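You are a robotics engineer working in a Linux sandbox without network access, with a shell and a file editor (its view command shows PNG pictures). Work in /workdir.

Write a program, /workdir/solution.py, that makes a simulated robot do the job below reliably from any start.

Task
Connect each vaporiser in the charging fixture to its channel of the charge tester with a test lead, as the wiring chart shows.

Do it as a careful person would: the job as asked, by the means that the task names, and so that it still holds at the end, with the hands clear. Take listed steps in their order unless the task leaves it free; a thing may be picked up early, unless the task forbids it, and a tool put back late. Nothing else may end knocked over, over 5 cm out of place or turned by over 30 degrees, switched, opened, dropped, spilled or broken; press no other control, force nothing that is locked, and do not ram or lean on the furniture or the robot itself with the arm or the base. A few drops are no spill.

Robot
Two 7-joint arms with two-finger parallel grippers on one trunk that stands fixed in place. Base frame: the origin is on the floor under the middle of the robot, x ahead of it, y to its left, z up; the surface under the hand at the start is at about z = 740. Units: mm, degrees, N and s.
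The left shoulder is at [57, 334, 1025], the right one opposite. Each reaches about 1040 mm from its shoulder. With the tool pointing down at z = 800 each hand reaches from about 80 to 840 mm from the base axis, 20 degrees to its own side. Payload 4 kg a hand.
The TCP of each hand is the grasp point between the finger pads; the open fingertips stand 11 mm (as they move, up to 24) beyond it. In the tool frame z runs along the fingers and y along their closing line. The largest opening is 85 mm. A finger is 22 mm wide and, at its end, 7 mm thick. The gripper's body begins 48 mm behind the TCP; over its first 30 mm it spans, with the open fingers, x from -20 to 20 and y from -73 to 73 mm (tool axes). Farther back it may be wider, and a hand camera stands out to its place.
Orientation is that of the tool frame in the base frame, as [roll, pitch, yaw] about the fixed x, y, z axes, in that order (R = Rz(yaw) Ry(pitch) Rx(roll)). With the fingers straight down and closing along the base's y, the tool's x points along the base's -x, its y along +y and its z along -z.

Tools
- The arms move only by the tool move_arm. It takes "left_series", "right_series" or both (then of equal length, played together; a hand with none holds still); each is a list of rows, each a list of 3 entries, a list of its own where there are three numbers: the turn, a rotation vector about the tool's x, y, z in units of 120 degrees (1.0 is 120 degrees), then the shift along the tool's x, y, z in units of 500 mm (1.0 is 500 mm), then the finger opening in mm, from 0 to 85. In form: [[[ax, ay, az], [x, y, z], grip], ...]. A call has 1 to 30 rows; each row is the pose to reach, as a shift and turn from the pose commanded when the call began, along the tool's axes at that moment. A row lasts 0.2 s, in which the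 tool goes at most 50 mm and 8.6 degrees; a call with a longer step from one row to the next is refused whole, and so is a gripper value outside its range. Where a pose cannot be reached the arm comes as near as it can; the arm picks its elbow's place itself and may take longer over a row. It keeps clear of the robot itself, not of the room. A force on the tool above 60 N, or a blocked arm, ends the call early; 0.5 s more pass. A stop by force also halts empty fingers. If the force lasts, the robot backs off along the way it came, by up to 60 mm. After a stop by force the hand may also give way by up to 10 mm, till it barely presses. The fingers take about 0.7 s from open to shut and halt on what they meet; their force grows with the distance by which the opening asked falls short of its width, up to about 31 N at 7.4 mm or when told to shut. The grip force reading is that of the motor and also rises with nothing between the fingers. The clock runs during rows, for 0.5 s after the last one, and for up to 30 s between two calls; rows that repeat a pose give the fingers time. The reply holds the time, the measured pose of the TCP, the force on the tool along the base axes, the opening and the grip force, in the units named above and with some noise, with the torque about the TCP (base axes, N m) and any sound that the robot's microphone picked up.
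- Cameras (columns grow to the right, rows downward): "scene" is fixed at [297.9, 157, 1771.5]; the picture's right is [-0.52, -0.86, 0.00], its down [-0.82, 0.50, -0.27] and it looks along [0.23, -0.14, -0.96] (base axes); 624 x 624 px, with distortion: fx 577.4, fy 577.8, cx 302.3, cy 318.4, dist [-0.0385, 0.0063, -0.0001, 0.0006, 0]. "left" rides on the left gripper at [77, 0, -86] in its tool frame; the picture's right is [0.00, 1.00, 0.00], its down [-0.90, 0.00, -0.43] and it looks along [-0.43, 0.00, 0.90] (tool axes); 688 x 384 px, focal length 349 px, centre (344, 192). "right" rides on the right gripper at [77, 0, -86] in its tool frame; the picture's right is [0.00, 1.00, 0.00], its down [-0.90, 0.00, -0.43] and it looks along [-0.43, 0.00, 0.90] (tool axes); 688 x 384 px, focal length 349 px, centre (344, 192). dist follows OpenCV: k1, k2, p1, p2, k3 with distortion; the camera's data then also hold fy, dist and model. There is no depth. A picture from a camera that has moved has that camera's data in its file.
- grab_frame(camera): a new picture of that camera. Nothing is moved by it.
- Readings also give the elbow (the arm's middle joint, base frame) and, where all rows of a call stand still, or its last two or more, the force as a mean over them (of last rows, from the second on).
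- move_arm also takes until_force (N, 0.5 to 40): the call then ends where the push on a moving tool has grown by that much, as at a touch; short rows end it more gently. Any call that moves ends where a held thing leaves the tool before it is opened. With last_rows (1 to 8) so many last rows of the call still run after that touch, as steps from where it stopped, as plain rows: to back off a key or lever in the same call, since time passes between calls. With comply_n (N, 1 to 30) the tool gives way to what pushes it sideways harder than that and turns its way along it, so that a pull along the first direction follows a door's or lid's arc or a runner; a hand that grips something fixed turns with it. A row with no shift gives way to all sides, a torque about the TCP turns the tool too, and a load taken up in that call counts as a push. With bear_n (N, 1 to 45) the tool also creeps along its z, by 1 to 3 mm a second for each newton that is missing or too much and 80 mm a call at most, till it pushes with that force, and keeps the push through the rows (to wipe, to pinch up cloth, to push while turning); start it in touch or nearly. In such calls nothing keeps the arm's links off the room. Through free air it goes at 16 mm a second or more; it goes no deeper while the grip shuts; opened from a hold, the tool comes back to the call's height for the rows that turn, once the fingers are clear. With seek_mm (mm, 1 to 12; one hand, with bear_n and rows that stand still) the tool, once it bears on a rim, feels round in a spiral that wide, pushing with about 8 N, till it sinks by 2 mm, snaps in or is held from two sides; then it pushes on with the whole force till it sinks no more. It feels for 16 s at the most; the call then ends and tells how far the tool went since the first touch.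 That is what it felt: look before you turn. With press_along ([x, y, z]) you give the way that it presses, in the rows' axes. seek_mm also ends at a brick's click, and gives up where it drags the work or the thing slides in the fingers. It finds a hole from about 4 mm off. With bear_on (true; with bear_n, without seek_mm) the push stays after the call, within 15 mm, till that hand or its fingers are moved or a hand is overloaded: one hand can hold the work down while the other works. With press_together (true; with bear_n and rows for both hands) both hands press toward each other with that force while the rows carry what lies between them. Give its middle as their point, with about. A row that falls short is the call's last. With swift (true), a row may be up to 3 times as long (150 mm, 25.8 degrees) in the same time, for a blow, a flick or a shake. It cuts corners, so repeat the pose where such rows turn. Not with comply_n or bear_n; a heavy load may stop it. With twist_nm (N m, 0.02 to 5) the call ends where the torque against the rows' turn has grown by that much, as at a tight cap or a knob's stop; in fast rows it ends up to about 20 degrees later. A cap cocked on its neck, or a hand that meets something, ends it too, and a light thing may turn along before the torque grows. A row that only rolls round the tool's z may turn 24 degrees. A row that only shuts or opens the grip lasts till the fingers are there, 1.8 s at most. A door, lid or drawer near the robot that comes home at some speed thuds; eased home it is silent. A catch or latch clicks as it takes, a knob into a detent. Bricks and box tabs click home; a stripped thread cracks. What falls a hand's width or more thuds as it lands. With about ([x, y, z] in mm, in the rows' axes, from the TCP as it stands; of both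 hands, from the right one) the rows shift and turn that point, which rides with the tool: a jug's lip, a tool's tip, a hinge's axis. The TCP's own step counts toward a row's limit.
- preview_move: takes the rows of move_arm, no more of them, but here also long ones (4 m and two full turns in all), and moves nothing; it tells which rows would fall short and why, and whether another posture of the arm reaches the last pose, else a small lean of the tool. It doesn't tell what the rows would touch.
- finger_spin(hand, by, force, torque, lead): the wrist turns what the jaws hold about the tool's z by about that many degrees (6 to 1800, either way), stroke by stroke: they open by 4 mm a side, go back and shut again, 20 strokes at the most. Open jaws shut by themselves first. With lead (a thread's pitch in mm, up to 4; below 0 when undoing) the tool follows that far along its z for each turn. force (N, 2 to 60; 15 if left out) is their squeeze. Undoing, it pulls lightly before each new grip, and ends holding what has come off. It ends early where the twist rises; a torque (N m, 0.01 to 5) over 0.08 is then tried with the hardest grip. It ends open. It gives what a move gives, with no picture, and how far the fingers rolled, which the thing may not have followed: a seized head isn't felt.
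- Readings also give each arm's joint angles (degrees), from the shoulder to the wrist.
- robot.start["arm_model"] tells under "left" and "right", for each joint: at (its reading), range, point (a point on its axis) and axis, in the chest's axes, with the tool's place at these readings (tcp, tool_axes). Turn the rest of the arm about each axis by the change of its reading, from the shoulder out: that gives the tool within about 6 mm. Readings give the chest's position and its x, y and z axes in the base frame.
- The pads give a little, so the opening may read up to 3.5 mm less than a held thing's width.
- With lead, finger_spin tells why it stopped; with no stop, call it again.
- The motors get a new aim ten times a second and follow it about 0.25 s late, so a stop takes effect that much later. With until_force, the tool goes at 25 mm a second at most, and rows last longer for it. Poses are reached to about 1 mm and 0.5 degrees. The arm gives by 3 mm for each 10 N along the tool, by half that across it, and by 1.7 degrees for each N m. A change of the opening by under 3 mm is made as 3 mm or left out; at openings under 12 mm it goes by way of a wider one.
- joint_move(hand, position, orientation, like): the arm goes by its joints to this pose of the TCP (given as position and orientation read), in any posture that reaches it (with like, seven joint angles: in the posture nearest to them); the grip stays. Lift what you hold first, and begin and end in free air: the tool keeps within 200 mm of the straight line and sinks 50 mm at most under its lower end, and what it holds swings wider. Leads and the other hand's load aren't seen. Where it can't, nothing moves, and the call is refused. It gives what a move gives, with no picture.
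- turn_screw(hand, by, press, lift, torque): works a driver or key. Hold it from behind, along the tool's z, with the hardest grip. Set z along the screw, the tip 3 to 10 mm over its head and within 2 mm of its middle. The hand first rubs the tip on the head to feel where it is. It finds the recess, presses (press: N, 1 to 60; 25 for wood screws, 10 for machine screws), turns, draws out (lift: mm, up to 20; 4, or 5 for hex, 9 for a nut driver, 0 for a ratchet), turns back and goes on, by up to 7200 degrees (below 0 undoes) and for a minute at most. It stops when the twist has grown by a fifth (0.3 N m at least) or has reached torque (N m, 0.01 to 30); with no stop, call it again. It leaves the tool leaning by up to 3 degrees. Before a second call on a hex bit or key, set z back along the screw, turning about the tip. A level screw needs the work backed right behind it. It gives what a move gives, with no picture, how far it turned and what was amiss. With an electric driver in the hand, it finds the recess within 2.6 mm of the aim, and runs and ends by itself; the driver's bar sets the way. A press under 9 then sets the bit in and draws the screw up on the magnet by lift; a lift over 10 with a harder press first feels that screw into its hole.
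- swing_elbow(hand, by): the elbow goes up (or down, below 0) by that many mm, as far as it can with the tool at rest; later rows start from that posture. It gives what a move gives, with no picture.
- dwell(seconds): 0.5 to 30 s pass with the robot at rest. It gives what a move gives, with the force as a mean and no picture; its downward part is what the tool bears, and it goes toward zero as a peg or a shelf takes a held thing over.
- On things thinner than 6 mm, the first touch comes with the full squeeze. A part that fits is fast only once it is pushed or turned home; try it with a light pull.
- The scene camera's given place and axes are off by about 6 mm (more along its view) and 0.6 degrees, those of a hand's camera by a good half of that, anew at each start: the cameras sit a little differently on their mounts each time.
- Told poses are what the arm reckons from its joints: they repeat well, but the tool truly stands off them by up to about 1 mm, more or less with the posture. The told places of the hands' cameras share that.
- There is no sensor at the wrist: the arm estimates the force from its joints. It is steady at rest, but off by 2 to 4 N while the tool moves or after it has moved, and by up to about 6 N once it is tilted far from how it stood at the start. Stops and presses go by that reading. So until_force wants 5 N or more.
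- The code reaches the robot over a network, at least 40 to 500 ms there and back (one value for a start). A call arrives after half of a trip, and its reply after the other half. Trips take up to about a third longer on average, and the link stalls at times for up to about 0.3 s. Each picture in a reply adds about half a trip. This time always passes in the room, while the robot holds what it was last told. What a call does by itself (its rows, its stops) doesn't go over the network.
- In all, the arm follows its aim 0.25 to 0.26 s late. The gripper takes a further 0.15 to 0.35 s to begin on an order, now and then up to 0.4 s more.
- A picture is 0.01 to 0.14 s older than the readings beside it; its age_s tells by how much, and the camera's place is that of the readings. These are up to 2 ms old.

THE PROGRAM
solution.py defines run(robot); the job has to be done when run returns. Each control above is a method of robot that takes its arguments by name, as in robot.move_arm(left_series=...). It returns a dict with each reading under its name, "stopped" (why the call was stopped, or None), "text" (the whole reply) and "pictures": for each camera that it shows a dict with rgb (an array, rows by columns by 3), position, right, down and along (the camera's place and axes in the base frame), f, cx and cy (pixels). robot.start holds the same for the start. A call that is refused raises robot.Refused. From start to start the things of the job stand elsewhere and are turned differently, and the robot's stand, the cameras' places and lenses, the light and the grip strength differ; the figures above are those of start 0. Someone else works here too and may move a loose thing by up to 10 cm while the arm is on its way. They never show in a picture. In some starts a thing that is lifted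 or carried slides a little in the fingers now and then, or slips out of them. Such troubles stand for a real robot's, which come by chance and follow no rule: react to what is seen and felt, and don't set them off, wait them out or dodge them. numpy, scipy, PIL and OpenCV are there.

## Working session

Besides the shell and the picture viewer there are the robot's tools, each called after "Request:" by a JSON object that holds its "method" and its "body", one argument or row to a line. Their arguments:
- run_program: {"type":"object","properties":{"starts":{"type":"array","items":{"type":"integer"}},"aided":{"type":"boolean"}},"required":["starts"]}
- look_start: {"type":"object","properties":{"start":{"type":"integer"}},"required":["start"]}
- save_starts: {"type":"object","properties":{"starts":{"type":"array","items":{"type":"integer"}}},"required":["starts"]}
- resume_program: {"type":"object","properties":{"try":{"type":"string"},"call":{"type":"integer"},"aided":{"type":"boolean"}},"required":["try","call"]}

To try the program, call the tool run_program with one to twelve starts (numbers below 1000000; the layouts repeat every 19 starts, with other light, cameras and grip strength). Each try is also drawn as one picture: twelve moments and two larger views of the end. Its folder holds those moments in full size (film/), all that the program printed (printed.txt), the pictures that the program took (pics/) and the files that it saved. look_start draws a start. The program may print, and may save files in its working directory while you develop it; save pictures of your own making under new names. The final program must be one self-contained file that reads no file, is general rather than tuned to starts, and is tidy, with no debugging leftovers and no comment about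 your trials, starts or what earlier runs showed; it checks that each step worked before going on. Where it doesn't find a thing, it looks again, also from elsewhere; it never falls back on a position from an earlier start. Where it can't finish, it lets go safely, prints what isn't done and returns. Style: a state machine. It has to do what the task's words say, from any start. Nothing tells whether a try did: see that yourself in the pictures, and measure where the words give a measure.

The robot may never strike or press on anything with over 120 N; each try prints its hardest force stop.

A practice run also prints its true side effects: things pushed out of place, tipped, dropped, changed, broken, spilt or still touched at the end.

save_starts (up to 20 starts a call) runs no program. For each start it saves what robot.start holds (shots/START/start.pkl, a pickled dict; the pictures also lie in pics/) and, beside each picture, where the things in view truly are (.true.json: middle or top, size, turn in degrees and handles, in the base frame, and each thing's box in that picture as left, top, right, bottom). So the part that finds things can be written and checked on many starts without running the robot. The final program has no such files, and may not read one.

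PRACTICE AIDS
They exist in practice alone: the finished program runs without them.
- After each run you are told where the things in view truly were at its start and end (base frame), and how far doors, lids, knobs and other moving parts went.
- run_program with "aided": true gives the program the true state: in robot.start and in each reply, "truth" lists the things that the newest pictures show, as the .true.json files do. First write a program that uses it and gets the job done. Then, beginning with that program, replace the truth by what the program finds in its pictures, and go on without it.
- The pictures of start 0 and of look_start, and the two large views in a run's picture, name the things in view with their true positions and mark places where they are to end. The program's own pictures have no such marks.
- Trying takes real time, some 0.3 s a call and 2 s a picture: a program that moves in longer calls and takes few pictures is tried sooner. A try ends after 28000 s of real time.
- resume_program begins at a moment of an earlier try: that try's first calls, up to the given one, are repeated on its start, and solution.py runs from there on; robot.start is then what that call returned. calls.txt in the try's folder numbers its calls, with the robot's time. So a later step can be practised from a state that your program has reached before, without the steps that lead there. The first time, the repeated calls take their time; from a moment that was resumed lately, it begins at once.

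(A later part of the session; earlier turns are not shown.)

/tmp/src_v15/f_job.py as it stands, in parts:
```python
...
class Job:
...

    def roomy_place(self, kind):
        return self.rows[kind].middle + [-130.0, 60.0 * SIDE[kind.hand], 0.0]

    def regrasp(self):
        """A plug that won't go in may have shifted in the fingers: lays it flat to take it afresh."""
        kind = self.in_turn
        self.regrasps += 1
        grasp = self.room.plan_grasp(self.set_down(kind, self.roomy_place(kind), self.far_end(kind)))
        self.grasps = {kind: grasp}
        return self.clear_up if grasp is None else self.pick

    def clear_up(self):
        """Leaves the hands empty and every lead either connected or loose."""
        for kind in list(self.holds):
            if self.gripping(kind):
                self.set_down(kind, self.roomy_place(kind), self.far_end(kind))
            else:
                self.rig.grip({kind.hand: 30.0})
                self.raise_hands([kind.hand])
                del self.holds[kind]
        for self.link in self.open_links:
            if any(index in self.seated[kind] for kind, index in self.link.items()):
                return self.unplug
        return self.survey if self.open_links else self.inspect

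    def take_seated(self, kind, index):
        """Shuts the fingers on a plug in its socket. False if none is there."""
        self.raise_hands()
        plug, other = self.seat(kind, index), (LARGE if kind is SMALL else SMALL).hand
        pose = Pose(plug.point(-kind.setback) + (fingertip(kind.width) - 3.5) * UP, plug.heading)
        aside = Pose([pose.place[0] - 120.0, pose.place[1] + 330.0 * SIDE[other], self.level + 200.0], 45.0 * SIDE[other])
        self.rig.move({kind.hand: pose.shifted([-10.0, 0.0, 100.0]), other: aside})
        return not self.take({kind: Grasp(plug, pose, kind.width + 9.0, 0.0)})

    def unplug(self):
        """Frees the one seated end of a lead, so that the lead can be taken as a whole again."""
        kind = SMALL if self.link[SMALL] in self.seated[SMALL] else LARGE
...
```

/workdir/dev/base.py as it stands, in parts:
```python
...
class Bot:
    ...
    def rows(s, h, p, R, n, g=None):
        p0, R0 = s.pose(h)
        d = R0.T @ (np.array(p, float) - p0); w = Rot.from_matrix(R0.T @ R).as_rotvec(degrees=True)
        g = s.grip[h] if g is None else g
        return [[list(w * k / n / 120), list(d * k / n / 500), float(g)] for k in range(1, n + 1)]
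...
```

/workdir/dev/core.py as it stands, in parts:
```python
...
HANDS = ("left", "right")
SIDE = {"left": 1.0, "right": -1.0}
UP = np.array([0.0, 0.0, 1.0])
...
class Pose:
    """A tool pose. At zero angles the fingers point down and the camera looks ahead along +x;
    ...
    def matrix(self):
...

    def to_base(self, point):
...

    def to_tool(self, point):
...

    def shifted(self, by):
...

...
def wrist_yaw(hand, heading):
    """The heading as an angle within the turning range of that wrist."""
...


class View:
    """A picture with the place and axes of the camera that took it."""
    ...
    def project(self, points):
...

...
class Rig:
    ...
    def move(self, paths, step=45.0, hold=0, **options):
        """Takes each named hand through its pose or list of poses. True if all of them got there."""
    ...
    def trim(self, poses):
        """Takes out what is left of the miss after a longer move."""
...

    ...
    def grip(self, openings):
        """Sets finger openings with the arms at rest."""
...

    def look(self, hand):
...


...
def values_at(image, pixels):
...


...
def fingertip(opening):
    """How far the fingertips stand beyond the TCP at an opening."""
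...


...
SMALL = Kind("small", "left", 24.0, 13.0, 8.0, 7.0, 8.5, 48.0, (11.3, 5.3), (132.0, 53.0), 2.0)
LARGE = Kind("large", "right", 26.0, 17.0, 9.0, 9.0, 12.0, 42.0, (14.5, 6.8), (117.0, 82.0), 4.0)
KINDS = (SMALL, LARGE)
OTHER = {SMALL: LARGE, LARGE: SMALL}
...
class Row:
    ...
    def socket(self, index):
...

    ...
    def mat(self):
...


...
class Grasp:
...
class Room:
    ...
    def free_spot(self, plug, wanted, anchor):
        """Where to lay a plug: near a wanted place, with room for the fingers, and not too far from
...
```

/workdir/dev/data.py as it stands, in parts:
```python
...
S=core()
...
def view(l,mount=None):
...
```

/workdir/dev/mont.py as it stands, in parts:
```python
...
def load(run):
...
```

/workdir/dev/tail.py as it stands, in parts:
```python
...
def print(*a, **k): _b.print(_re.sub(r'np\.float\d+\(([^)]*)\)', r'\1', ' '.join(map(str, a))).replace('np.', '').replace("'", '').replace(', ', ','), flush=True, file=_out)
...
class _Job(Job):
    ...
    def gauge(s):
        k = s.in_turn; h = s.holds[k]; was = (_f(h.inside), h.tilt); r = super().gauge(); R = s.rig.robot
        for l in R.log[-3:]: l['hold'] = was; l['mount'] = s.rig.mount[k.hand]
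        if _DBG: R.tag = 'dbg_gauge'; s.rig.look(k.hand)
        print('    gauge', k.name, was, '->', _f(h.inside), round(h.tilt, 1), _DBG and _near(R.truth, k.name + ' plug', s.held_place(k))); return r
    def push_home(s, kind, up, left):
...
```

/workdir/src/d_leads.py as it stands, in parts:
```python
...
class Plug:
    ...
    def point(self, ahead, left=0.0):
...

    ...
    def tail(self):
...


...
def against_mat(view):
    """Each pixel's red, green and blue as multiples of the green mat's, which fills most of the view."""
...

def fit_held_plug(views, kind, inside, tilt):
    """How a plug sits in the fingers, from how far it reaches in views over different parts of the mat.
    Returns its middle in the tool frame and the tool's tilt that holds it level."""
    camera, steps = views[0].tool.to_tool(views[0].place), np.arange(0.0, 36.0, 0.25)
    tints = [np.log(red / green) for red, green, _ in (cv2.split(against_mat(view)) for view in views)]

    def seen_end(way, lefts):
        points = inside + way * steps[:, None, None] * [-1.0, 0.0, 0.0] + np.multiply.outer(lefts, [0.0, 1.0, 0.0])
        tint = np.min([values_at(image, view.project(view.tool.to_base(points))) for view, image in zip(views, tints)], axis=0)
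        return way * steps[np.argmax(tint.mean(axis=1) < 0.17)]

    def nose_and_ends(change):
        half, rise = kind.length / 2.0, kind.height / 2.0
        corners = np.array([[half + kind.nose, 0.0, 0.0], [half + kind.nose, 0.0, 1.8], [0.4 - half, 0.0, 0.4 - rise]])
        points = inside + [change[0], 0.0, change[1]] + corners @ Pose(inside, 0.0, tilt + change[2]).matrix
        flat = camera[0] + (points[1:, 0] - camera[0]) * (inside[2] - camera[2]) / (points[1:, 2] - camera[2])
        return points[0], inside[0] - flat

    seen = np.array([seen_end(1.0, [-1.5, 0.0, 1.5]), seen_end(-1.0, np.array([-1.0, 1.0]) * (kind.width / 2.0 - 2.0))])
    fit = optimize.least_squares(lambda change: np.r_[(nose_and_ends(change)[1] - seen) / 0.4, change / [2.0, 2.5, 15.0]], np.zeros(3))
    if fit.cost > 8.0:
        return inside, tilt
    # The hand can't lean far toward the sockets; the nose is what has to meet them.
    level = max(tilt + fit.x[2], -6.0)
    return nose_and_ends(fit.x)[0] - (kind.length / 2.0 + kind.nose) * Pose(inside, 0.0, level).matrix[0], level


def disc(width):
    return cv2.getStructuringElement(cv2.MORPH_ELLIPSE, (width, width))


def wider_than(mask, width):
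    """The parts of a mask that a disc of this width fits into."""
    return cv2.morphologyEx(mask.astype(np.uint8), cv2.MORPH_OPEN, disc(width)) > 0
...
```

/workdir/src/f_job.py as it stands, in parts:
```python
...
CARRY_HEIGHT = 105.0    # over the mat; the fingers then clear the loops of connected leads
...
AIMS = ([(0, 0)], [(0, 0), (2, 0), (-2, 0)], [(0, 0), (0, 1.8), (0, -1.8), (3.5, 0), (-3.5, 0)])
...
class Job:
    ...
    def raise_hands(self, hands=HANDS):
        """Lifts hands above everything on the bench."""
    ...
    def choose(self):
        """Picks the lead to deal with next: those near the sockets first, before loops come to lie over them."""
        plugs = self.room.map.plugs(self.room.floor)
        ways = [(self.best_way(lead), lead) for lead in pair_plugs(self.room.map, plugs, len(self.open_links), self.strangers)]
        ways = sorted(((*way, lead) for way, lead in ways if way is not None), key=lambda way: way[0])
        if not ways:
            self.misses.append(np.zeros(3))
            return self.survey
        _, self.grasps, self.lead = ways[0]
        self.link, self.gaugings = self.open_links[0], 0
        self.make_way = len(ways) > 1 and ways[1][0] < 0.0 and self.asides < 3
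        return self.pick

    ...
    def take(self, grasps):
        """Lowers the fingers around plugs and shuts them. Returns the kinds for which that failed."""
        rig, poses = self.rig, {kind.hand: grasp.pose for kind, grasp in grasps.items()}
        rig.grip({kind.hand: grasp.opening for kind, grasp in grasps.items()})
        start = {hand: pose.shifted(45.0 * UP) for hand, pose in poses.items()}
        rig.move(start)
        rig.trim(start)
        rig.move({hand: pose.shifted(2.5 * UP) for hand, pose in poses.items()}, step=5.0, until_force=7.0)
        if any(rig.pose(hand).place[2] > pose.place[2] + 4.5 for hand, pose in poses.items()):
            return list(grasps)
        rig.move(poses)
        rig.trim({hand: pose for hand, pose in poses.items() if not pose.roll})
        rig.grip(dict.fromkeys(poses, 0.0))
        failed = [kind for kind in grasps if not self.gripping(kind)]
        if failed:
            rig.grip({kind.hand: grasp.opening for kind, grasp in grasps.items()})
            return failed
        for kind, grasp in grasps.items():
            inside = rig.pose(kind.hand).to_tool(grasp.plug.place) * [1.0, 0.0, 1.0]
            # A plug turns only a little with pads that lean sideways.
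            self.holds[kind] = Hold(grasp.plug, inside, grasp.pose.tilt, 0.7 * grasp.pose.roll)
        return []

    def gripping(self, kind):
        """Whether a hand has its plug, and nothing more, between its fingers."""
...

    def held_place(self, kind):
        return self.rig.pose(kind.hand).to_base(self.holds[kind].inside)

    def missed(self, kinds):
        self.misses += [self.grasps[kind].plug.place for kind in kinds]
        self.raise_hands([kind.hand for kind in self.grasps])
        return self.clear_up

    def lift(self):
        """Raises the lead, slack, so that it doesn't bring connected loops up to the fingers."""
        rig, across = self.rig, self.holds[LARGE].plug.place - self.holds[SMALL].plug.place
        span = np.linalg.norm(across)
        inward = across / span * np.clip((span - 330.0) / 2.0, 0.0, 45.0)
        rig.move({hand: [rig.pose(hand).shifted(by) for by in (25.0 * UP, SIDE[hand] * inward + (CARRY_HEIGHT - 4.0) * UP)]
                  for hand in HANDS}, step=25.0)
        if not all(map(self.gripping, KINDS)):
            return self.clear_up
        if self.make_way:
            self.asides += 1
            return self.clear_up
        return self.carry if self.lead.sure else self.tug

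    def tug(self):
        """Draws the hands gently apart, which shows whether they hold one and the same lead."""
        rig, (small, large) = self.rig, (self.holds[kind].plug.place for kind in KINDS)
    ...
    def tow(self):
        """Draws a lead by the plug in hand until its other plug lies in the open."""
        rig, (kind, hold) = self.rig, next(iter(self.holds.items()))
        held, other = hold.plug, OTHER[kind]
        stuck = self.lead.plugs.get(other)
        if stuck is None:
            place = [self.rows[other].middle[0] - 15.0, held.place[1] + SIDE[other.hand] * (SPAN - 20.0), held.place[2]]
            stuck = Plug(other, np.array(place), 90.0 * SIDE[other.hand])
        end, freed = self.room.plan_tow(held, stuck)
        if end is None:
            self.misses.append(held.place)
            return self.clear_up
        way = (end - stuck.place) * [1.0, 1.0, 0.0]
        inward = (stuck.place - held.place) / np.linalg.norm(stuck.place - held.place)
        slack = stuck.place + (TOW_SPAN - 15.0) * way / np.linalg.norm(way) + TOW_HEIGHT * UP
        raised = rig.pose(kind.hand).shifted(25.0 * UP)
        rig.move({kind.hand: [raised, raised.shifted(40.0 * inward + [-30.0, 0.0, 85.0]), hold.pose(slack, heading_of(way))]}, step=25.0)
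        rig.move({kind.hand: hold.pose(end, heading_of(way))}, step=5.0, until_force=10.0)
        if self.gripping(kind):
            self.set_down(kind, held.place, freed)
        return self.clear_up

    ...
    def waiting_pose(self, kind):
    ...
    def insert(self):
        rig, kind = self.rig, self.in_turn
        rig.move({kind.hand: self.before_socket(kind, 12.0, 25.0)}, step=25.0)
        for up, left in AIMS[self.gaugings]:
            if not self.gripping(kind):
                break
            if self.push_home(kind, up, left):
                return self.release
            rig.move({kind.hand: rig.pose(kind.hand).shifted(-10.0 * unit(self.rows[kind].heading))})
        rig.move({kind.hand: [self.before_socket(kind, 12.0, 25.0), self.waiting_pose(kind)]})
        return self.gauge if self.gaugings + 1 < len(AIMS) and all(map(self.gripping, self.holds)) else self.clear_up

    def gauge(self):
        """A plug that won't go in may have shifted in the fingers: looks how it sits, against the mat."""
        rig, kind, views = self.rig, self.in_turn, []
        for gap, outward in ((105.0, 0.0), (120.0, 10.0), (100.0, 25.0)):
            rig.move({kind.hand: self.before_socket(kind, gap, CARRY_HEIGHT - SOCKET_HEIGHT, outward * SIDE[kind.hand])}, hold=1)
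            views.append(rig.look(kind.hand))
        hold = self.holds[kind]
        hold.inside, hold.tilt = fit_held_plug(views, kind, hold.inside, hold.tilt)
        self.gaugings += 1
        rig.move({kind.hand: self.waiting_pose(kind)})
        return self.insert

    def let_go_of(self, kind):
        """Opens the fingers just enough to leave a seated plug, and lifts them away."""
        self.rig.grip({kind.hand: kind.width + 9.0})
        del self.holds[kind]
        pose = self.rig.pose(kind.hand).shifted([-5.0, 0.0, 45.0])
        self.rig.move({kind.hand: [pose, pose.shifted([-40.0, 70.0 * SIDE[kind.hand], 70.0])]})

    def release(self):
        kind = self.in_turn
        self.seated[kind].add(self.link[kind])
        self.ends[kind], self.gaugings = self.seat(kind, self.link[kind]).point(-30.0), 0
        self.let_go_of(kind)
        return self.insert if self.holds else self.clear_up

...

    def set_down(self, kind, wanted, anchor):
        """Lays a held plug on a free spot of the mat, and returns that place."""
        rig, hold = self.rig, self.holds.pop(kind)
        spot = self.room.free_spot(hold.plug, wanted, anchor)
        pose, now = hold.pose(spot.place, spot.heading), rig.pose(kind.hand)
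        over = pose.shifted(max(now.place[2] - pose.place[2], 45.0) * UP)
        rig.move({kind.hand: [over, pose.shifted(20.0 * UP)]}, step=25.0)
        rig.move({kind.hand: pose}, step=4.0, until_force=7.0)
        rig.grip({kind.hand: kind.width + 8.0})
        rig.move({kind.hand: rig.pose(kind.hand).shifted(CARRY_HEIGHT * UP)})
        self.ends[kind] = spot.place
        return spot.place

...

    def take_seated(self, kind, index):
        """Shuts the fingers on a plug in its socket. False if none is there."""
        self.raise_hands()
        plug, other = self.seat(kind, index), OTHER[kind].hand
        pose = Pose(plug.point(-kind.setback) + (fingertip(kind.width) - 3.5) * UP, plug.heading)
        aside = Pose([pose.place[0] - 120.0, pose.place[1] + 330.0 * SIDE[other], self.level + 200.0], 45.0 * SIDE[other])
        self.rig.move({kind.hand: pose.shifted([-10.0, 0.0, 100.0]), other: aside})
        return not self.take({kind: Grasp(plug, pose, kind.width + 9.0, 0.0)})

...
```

View /workdir/v/a.png

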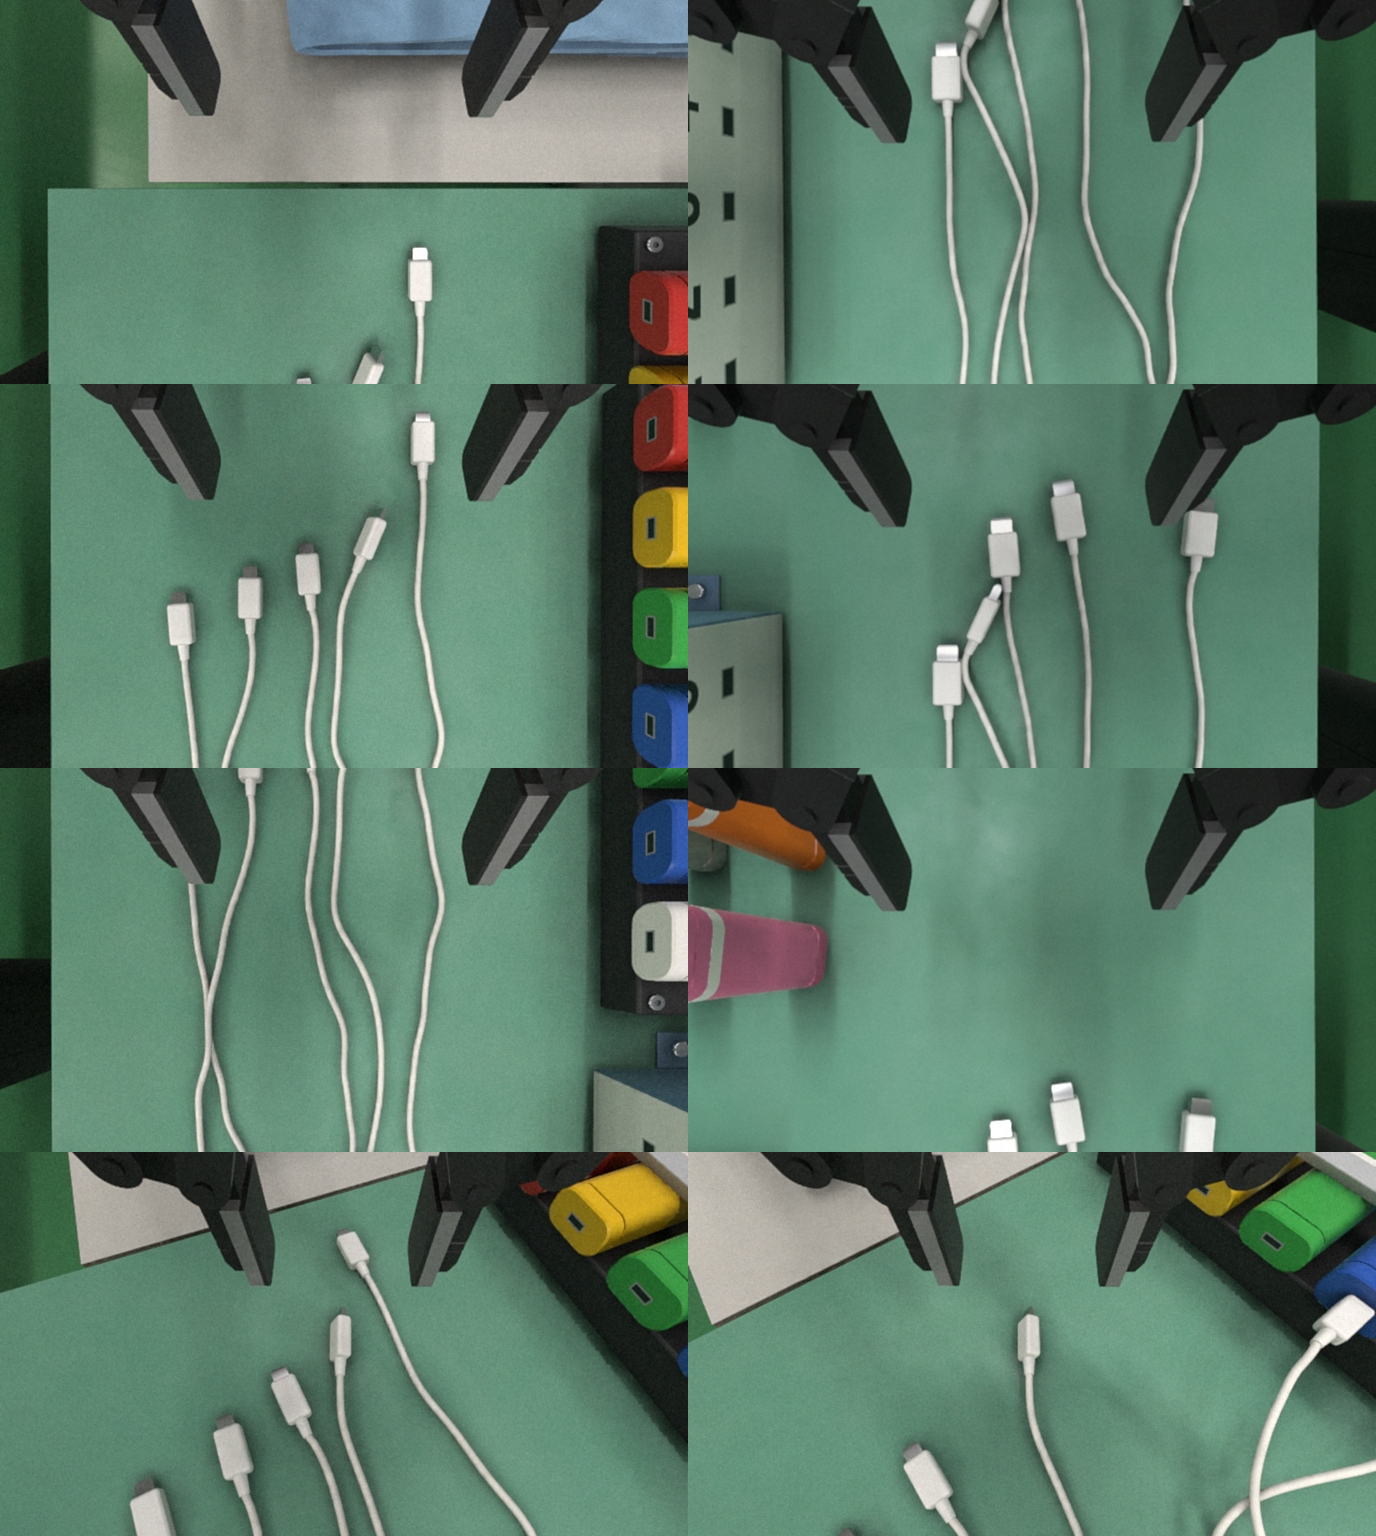

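```bash
cd /workdir && python3 - <<'E'
p='src/d_leads.py'; s=open(p).read()
def sub(a,b,new):
    global s
    i=s.index(a); j=s.index(b,i)
    s=s[:i]+new+s[j:]
sub('def fit_held_plug','def disc(','''def fit_held_plug(views, kind, inside, tilt):
    """How a plug sits in the fingers, from how far it reaches in views over different parts of the mat.
    Returns its middle in the tool frame and the tool's tilt that holds it level; the given ones if that isn't seen."""
    camera, steps = views[0].tool.to_tool(views[0].place), np.arange(0.0, 40.0, 0.25)
    tints = [np.log(red / green) for red, green, _ in (cv2.split(against_mat(view)) for view in views)]
    half, rise = kind.length / 2.0, kind.height / 2.0
    corners = np.array([[half + kind.nose, 0.0, 0.0], [half + kind.nose - 1.8, 0.0, kind.socket[1] / 2.0 - 1.4],
                        [0.5 - half, 0.0, 0.5 - rise]])

    def seen_end(way, lefts):
        points = inside + np.multiply.outer(steps, [-way, 0.0, 0.0])[:, None] + np.multiply.outer(lefts, [0.0, 1.0, 0.0])
        tint = np.min([values_at(image, view.project(view.tool.to_base(points))) for view, image in zip(views, tints)], axis=0)
        end = np.argmax(tint.mean(axis=1) < 0.5 * np.median(tint[:24]))
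        return way * steps[end] if abs(tint[end + 6:end + 10].mean()) < 0.09 else np.nan

    def placed(change):
        return inside + [change[0], 0.0, change[1]] + corners @ Pose(inside, 0.0, tilt + change[2]).matrix

    def misses(change):
        rays = placed(change)[1:] - camera
        ends = inside[0] - camera[0] - rays[:, 0] * (inside[2] - camera[2]) / rays[:, 2]
        return np.r_[(ends - seen) / 0.4, change / [2.0, 2.5, 15.0]]

    seen = np.array([seen_end(1.0, [-1.5, 0.0, 1.5]), seen_end(-1.0, np.array([-1.0, 1.0]) * (kind.width / 2.0 - 2.0))])
    fit = None if np.isnan(seen).any() else optimize.least_squares(misses, np.zeros(3))
    if fit is None or fit.cost > 8.0:
        return inside, tilt
    # A push dips the nose a little. The hand can lean only so far, and then the nose is what has to meet the socket.
    level = np.clip(tilt + fit.x[2] + 1.5, -2.5, 22.0)
    return placed(fit.x)[0] - corners[0] @ Pose(inside, 0.0, level).matrix, level


''')
open(p,'w').write(s)

p='src/f_job.py'; s=open(p).read()
sub('    def gauge','    def let_go_of','''    def gauge(self):
        """A plug that won't go in may have shifted in the fingers: looks how it sits, against the mat."""
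        rig, kind, views = self.rig, self.in_turn, []
        over = self.rows[kind].socket(self.link[kind]) + (CARRY_HEIGHT - 20.0) * UP
        for back, outward in ((135.0, 0.0), (150.0, 10.0), (132.0, 25.0)):
            rig.move({kind.hand: Pose(over + [-back, outward * SIDE[kind.hand], 0.0], 0.0, -10.0)}, hold=1)
            views.append(rig.look(kind.hand))
        hold = self.holds[kind]
        hold.inside, hold.tilt = fit_held_plug(views, kind, hold.inside, hold.tilt)
        self.gaugings += 1
        rig.move({kind.hand: self.waiting_pose(kind)})
        return self.insert

    def regrip(self):
        """Lets a plug settle flat on the mat between loosened fingers, and grips it anew."""
        rig, kind = self.rig, self.in_turn
        spot = self.lay_down(kind, self.roomy_place(kind), self.end_of(OTHER[kind]), kind.width + 2.0)
        pose = Pose(spot.point(-kind.setback) + (fingertip(kind.width) - kind.height / 2.0 + 0.7) * UP,
                    wrist_yaw(kind.hand, spot.heading))
        rig.move({kind.hand: pose})
        failed = self.shut({kind: Grasp(spot, pose, kind.width + 8.0, 0.0)})
        rig.move({kind.hand: pose.shifted(CARRY_HEIGHT * UP)}, step=25.0)
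        return self.clear_up if failed else self.gauge

''')
s=s.replace('''        return self.gauge if self.gaugings + 1 < len(AIMS) and all(map(self.gripping, self.holds)) else self.clear_up
''','''        if not all(map(self.gripping, self.holds)):
            return self.clear_up
        return (self.gauge, self.regrip, self.clear_up)[self.gaugings]
''')
s=s.replace('''        rig.trim({hand: pose for hand, pose in poses.items() if not pose.roll})
        rig.grip(dict.fromkeys(poses, 0.0))
''','''        rig.trim({hand: pose for hand, pose in poses.items() if not pose.roll})
        return self.shut(grasps)

    def shut(self, grasps):
        """Shuts the fingers on plugs, or opens them again if any of these isn't gripped. Returns those kinds."""
        rig = self.rig
        rig.grip({kind.hand: 0.0 for kind in grasps})
''')
sub('    def held_place','    def missed','''    def end_of(self, kind):
        """Where that end of the lead in work is."""
        return self.rig.pose(kind.hand).to_base(self.holds[kind].inside) if kind in self.holds else self.ends[kind]

''')
sub('    def set_down','    def take_seated','''    def roomy_place(self, kind):
        return self.rows[kind].middle + [-130.0, 45.0 if kind is SMALL else -95.0, 0.0]

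    def lay_down(self, kind, wanted, anchor, opening):
        """Lowers a held plug onto a free spot of the mat and loosens the fingers. Returns it as it lies there."""
        rig, hold = self.rig, self.holds.pop(kind)
        spot = self.room.free_spot(hold.plug, wanted, anchor)
        pose, now = hold.pose(spot.place, spot.heading), rig.pose(kind.hand)
        over = pose.shifted(max(now.place[2] - pose.place[2], 25.0) * UP)
        rig.move({kind.hand: [over, pose.shifted(20.0 * UP)]}, step=25.0)
        rig.move({kind.hand: pose}, step=4.0, until_force=7.0)
        rig.grip({kind.hand: opening})
        self.ends[kind] = spot.place
        return spot

    def set_down(self, kind, wanted, anchor):
        """Leaves a held plug on the mat, and returns that place."""
        spot = self.lay_down(kind, wanted, anchor, kind.width + 8.0)
        self.rig.move({kind.hand: self.rig.pose(kind.hand).shifted(CARRY_HEIGHT * UP)})
        return spot.place

    def clear_up(self):
        """Leaves the hands empty and every lead either connected or loose."""
        for kind in [kind for kind in self.holds if not self.gripping(kind)]:
            self.ends[kind] = self.end_of(kind)
            del self.holds[kind]
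            self.rig.grip({kind.hand: 30.0})
            self.raise_hands([kind.hand])
        for kind in list(self.holds):
            self.set_down(kind, self.roomy_place(kind), self.end_of(OTHER[kind]))
        for self.link in self.open_links:
            if any(index in self.seated[kind] for kind, index in self.link.items()):
                return self.unplug
        return self.inspect

''')
sub('    def lift','    def tug','''    def lift(self):
        """Raises the lead, slack, so that it doesn't bring connected loops up to the fingers.
        One that only has to make way stays low, as a cable keeps the bend that it hangs in."""
        rig, across = self.rig, self.holds[LARGE].plug.place - self.holds[SMALL].plug.place
        span = np.linalg.norm(across)
        inward = across / span * np.clip((span - 330.0) / 2.0, 0.0, 45.0)
        rig.move({hand: rig.pose(hand).shifted(25.0 * UP) for hand in HANDS}, step=25.0)
        if self.make_way:
            self.asides += 1
            return self.clear_up
        rig.move({hand: rig.pose(hand).shifted(SIDE[hand] * inward + (CARRY_HEIGHT - 29.0) * UP) for hand in HANDS}, step=25.0)
        if not all(map(self.gripping, KINDS)):
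            return self.clear_up
        return self.carry if self.lead.sure else self.tug

''')
s=s.replace("self.make_way = len(ways) > 1 and ways[1][0] < 0.0 and self.asides < 3","self.make_way = len(ways) > 1 and ways[1][0] < 0.0 and self.asides < 2 and not self.seated[SMALL]")
s=s.replace("        if end is None:\n            self.misses.append(held.place)","        self.ends[other] = stuck.place\n        if end is None:\n            self.misses.append(held.place)")
open(p,'w').write(s)
p='dev/tail.py'; s=open(p).read()
s=s.replace("s.held_place(k)","s.end_of(k)")
open(p,'w').write(s)
E
cat > /tmp/g3.py <<'E'
from data import *
import pickle
I=pickle.load(open('dev/gauge.pkl','rb'))
def views(it): return [S.View(*v[:5],S.Pose(v[5][:3],*v[5][3:]),20) for v in it['views']]
for sm in (1,0):
  R=[]
  for it in I:
    if it['small']!=sm: continue
    k=S.SMALL if it['small'] else S.LARGE; vs=views(it); i0=np.array(it['hold'][0])
    ins,t=S.fit_held_plug(vs,k,i0,it['hold'][1])
    if ins is i0: print('none',round(vs[0].tool.tilt),end='; '); continue
    n=lambda i,t: i+np.array([k.length/2+k.nose,0,0])@S.Pose(i,0,t).matrix
    d=S.Pose(ins,0,t).matrix@(n(ins,t)-n(it['inside'],it['tilt']))
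    R.append([t-np.clip(it['tilt']+1.5,-2.5,22),d[0],d[2]])
  R=np.array(R); print('\n',R.T.round(1),R.mean(0),R.std(0))
E
./py /tmp/g3.py; ./build 1 9 16
```

```text
none 8; none 8; none 8; none 14; none 20; none 10; none 6; none 14; none 20; none 24; none 8; none 10; none 45; none 20; none 10; none 10; none 26; none 8; none 8; none 8; 
 [[ 0.  -0.3  0.   0.  -1.8 -0.5 -1.5  0.  -0.1 -1.5  0.   0.   0.2  0.  -0.7  0.   2.6 -0.7  0.   3.  -0. ]
 [-0.4  0.1 -0.   0.3  1.2  0.3  0.5  0.2  0.5  1.5 -0.5  0.6  0.9 -0.6  0.9 -1.  -0.2  0.8  3.1 -1.6 -0.7]
 [-0.1 -0.5 -0.7  0.6  0.6 -0.5 -0.3  0.1  0.  -1.   0.1  0.8  0.9  2.2 -0.2 -0.3 -0.3 -1.1 -2.4 -0.5 -0.2]] [-0.06  0.27 -0.14] [1.1  0.97 0.88]
none 20; none 8; none 10; none 20; none 8; none 14; 
 [[-11.9   4.4  -0.7 -12.1   2.8  -1.1   0.   -1.2   0.   -0.4  -0.8   0.    0.    0.    0.   -1.  -24.1   0.   -0.1   0.   -9.8   3.1  -9.9   3.   -1.3 -14.2  -0.2  -7.9   1.2  -4.7   0.    0.
    0.8  -0.5  -8.2   2.8   0. ]
 [ -4.7  -5.1  -1.2  -3.   -2.9  -1.2  -0.7  -1.6  -1.6  -1.   -1.7  -1.5  -1.7  -1.   -1.3  -0.8   3.6   0.3  -1.8  -0.2  -3.5  -4.1  -1.9  -3.6  -0.4   0.3  -0.3  -2.1  -2.2  -0.6  -1.4  -1.1
    0.2  -1.9  -3.6  -4.1  -1.9]
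 [ 16.    0.4  -1.6  14.4   0.2   1.1   0.7   0.1   2.2   0.6   0.1   0.1  -0.6   0.6   0.8  -0.2  13.3  -2.   -0.4   0.1  15.4   1.2  13.5   1.1  -0.1   9.7   0.2  13.    0.6   1.6   0.5   0.3
   -1.3   0.6  15.    2.2   1.1]] [-2.48 -1.65  3.25] [5.81 1.62 5.65]
```

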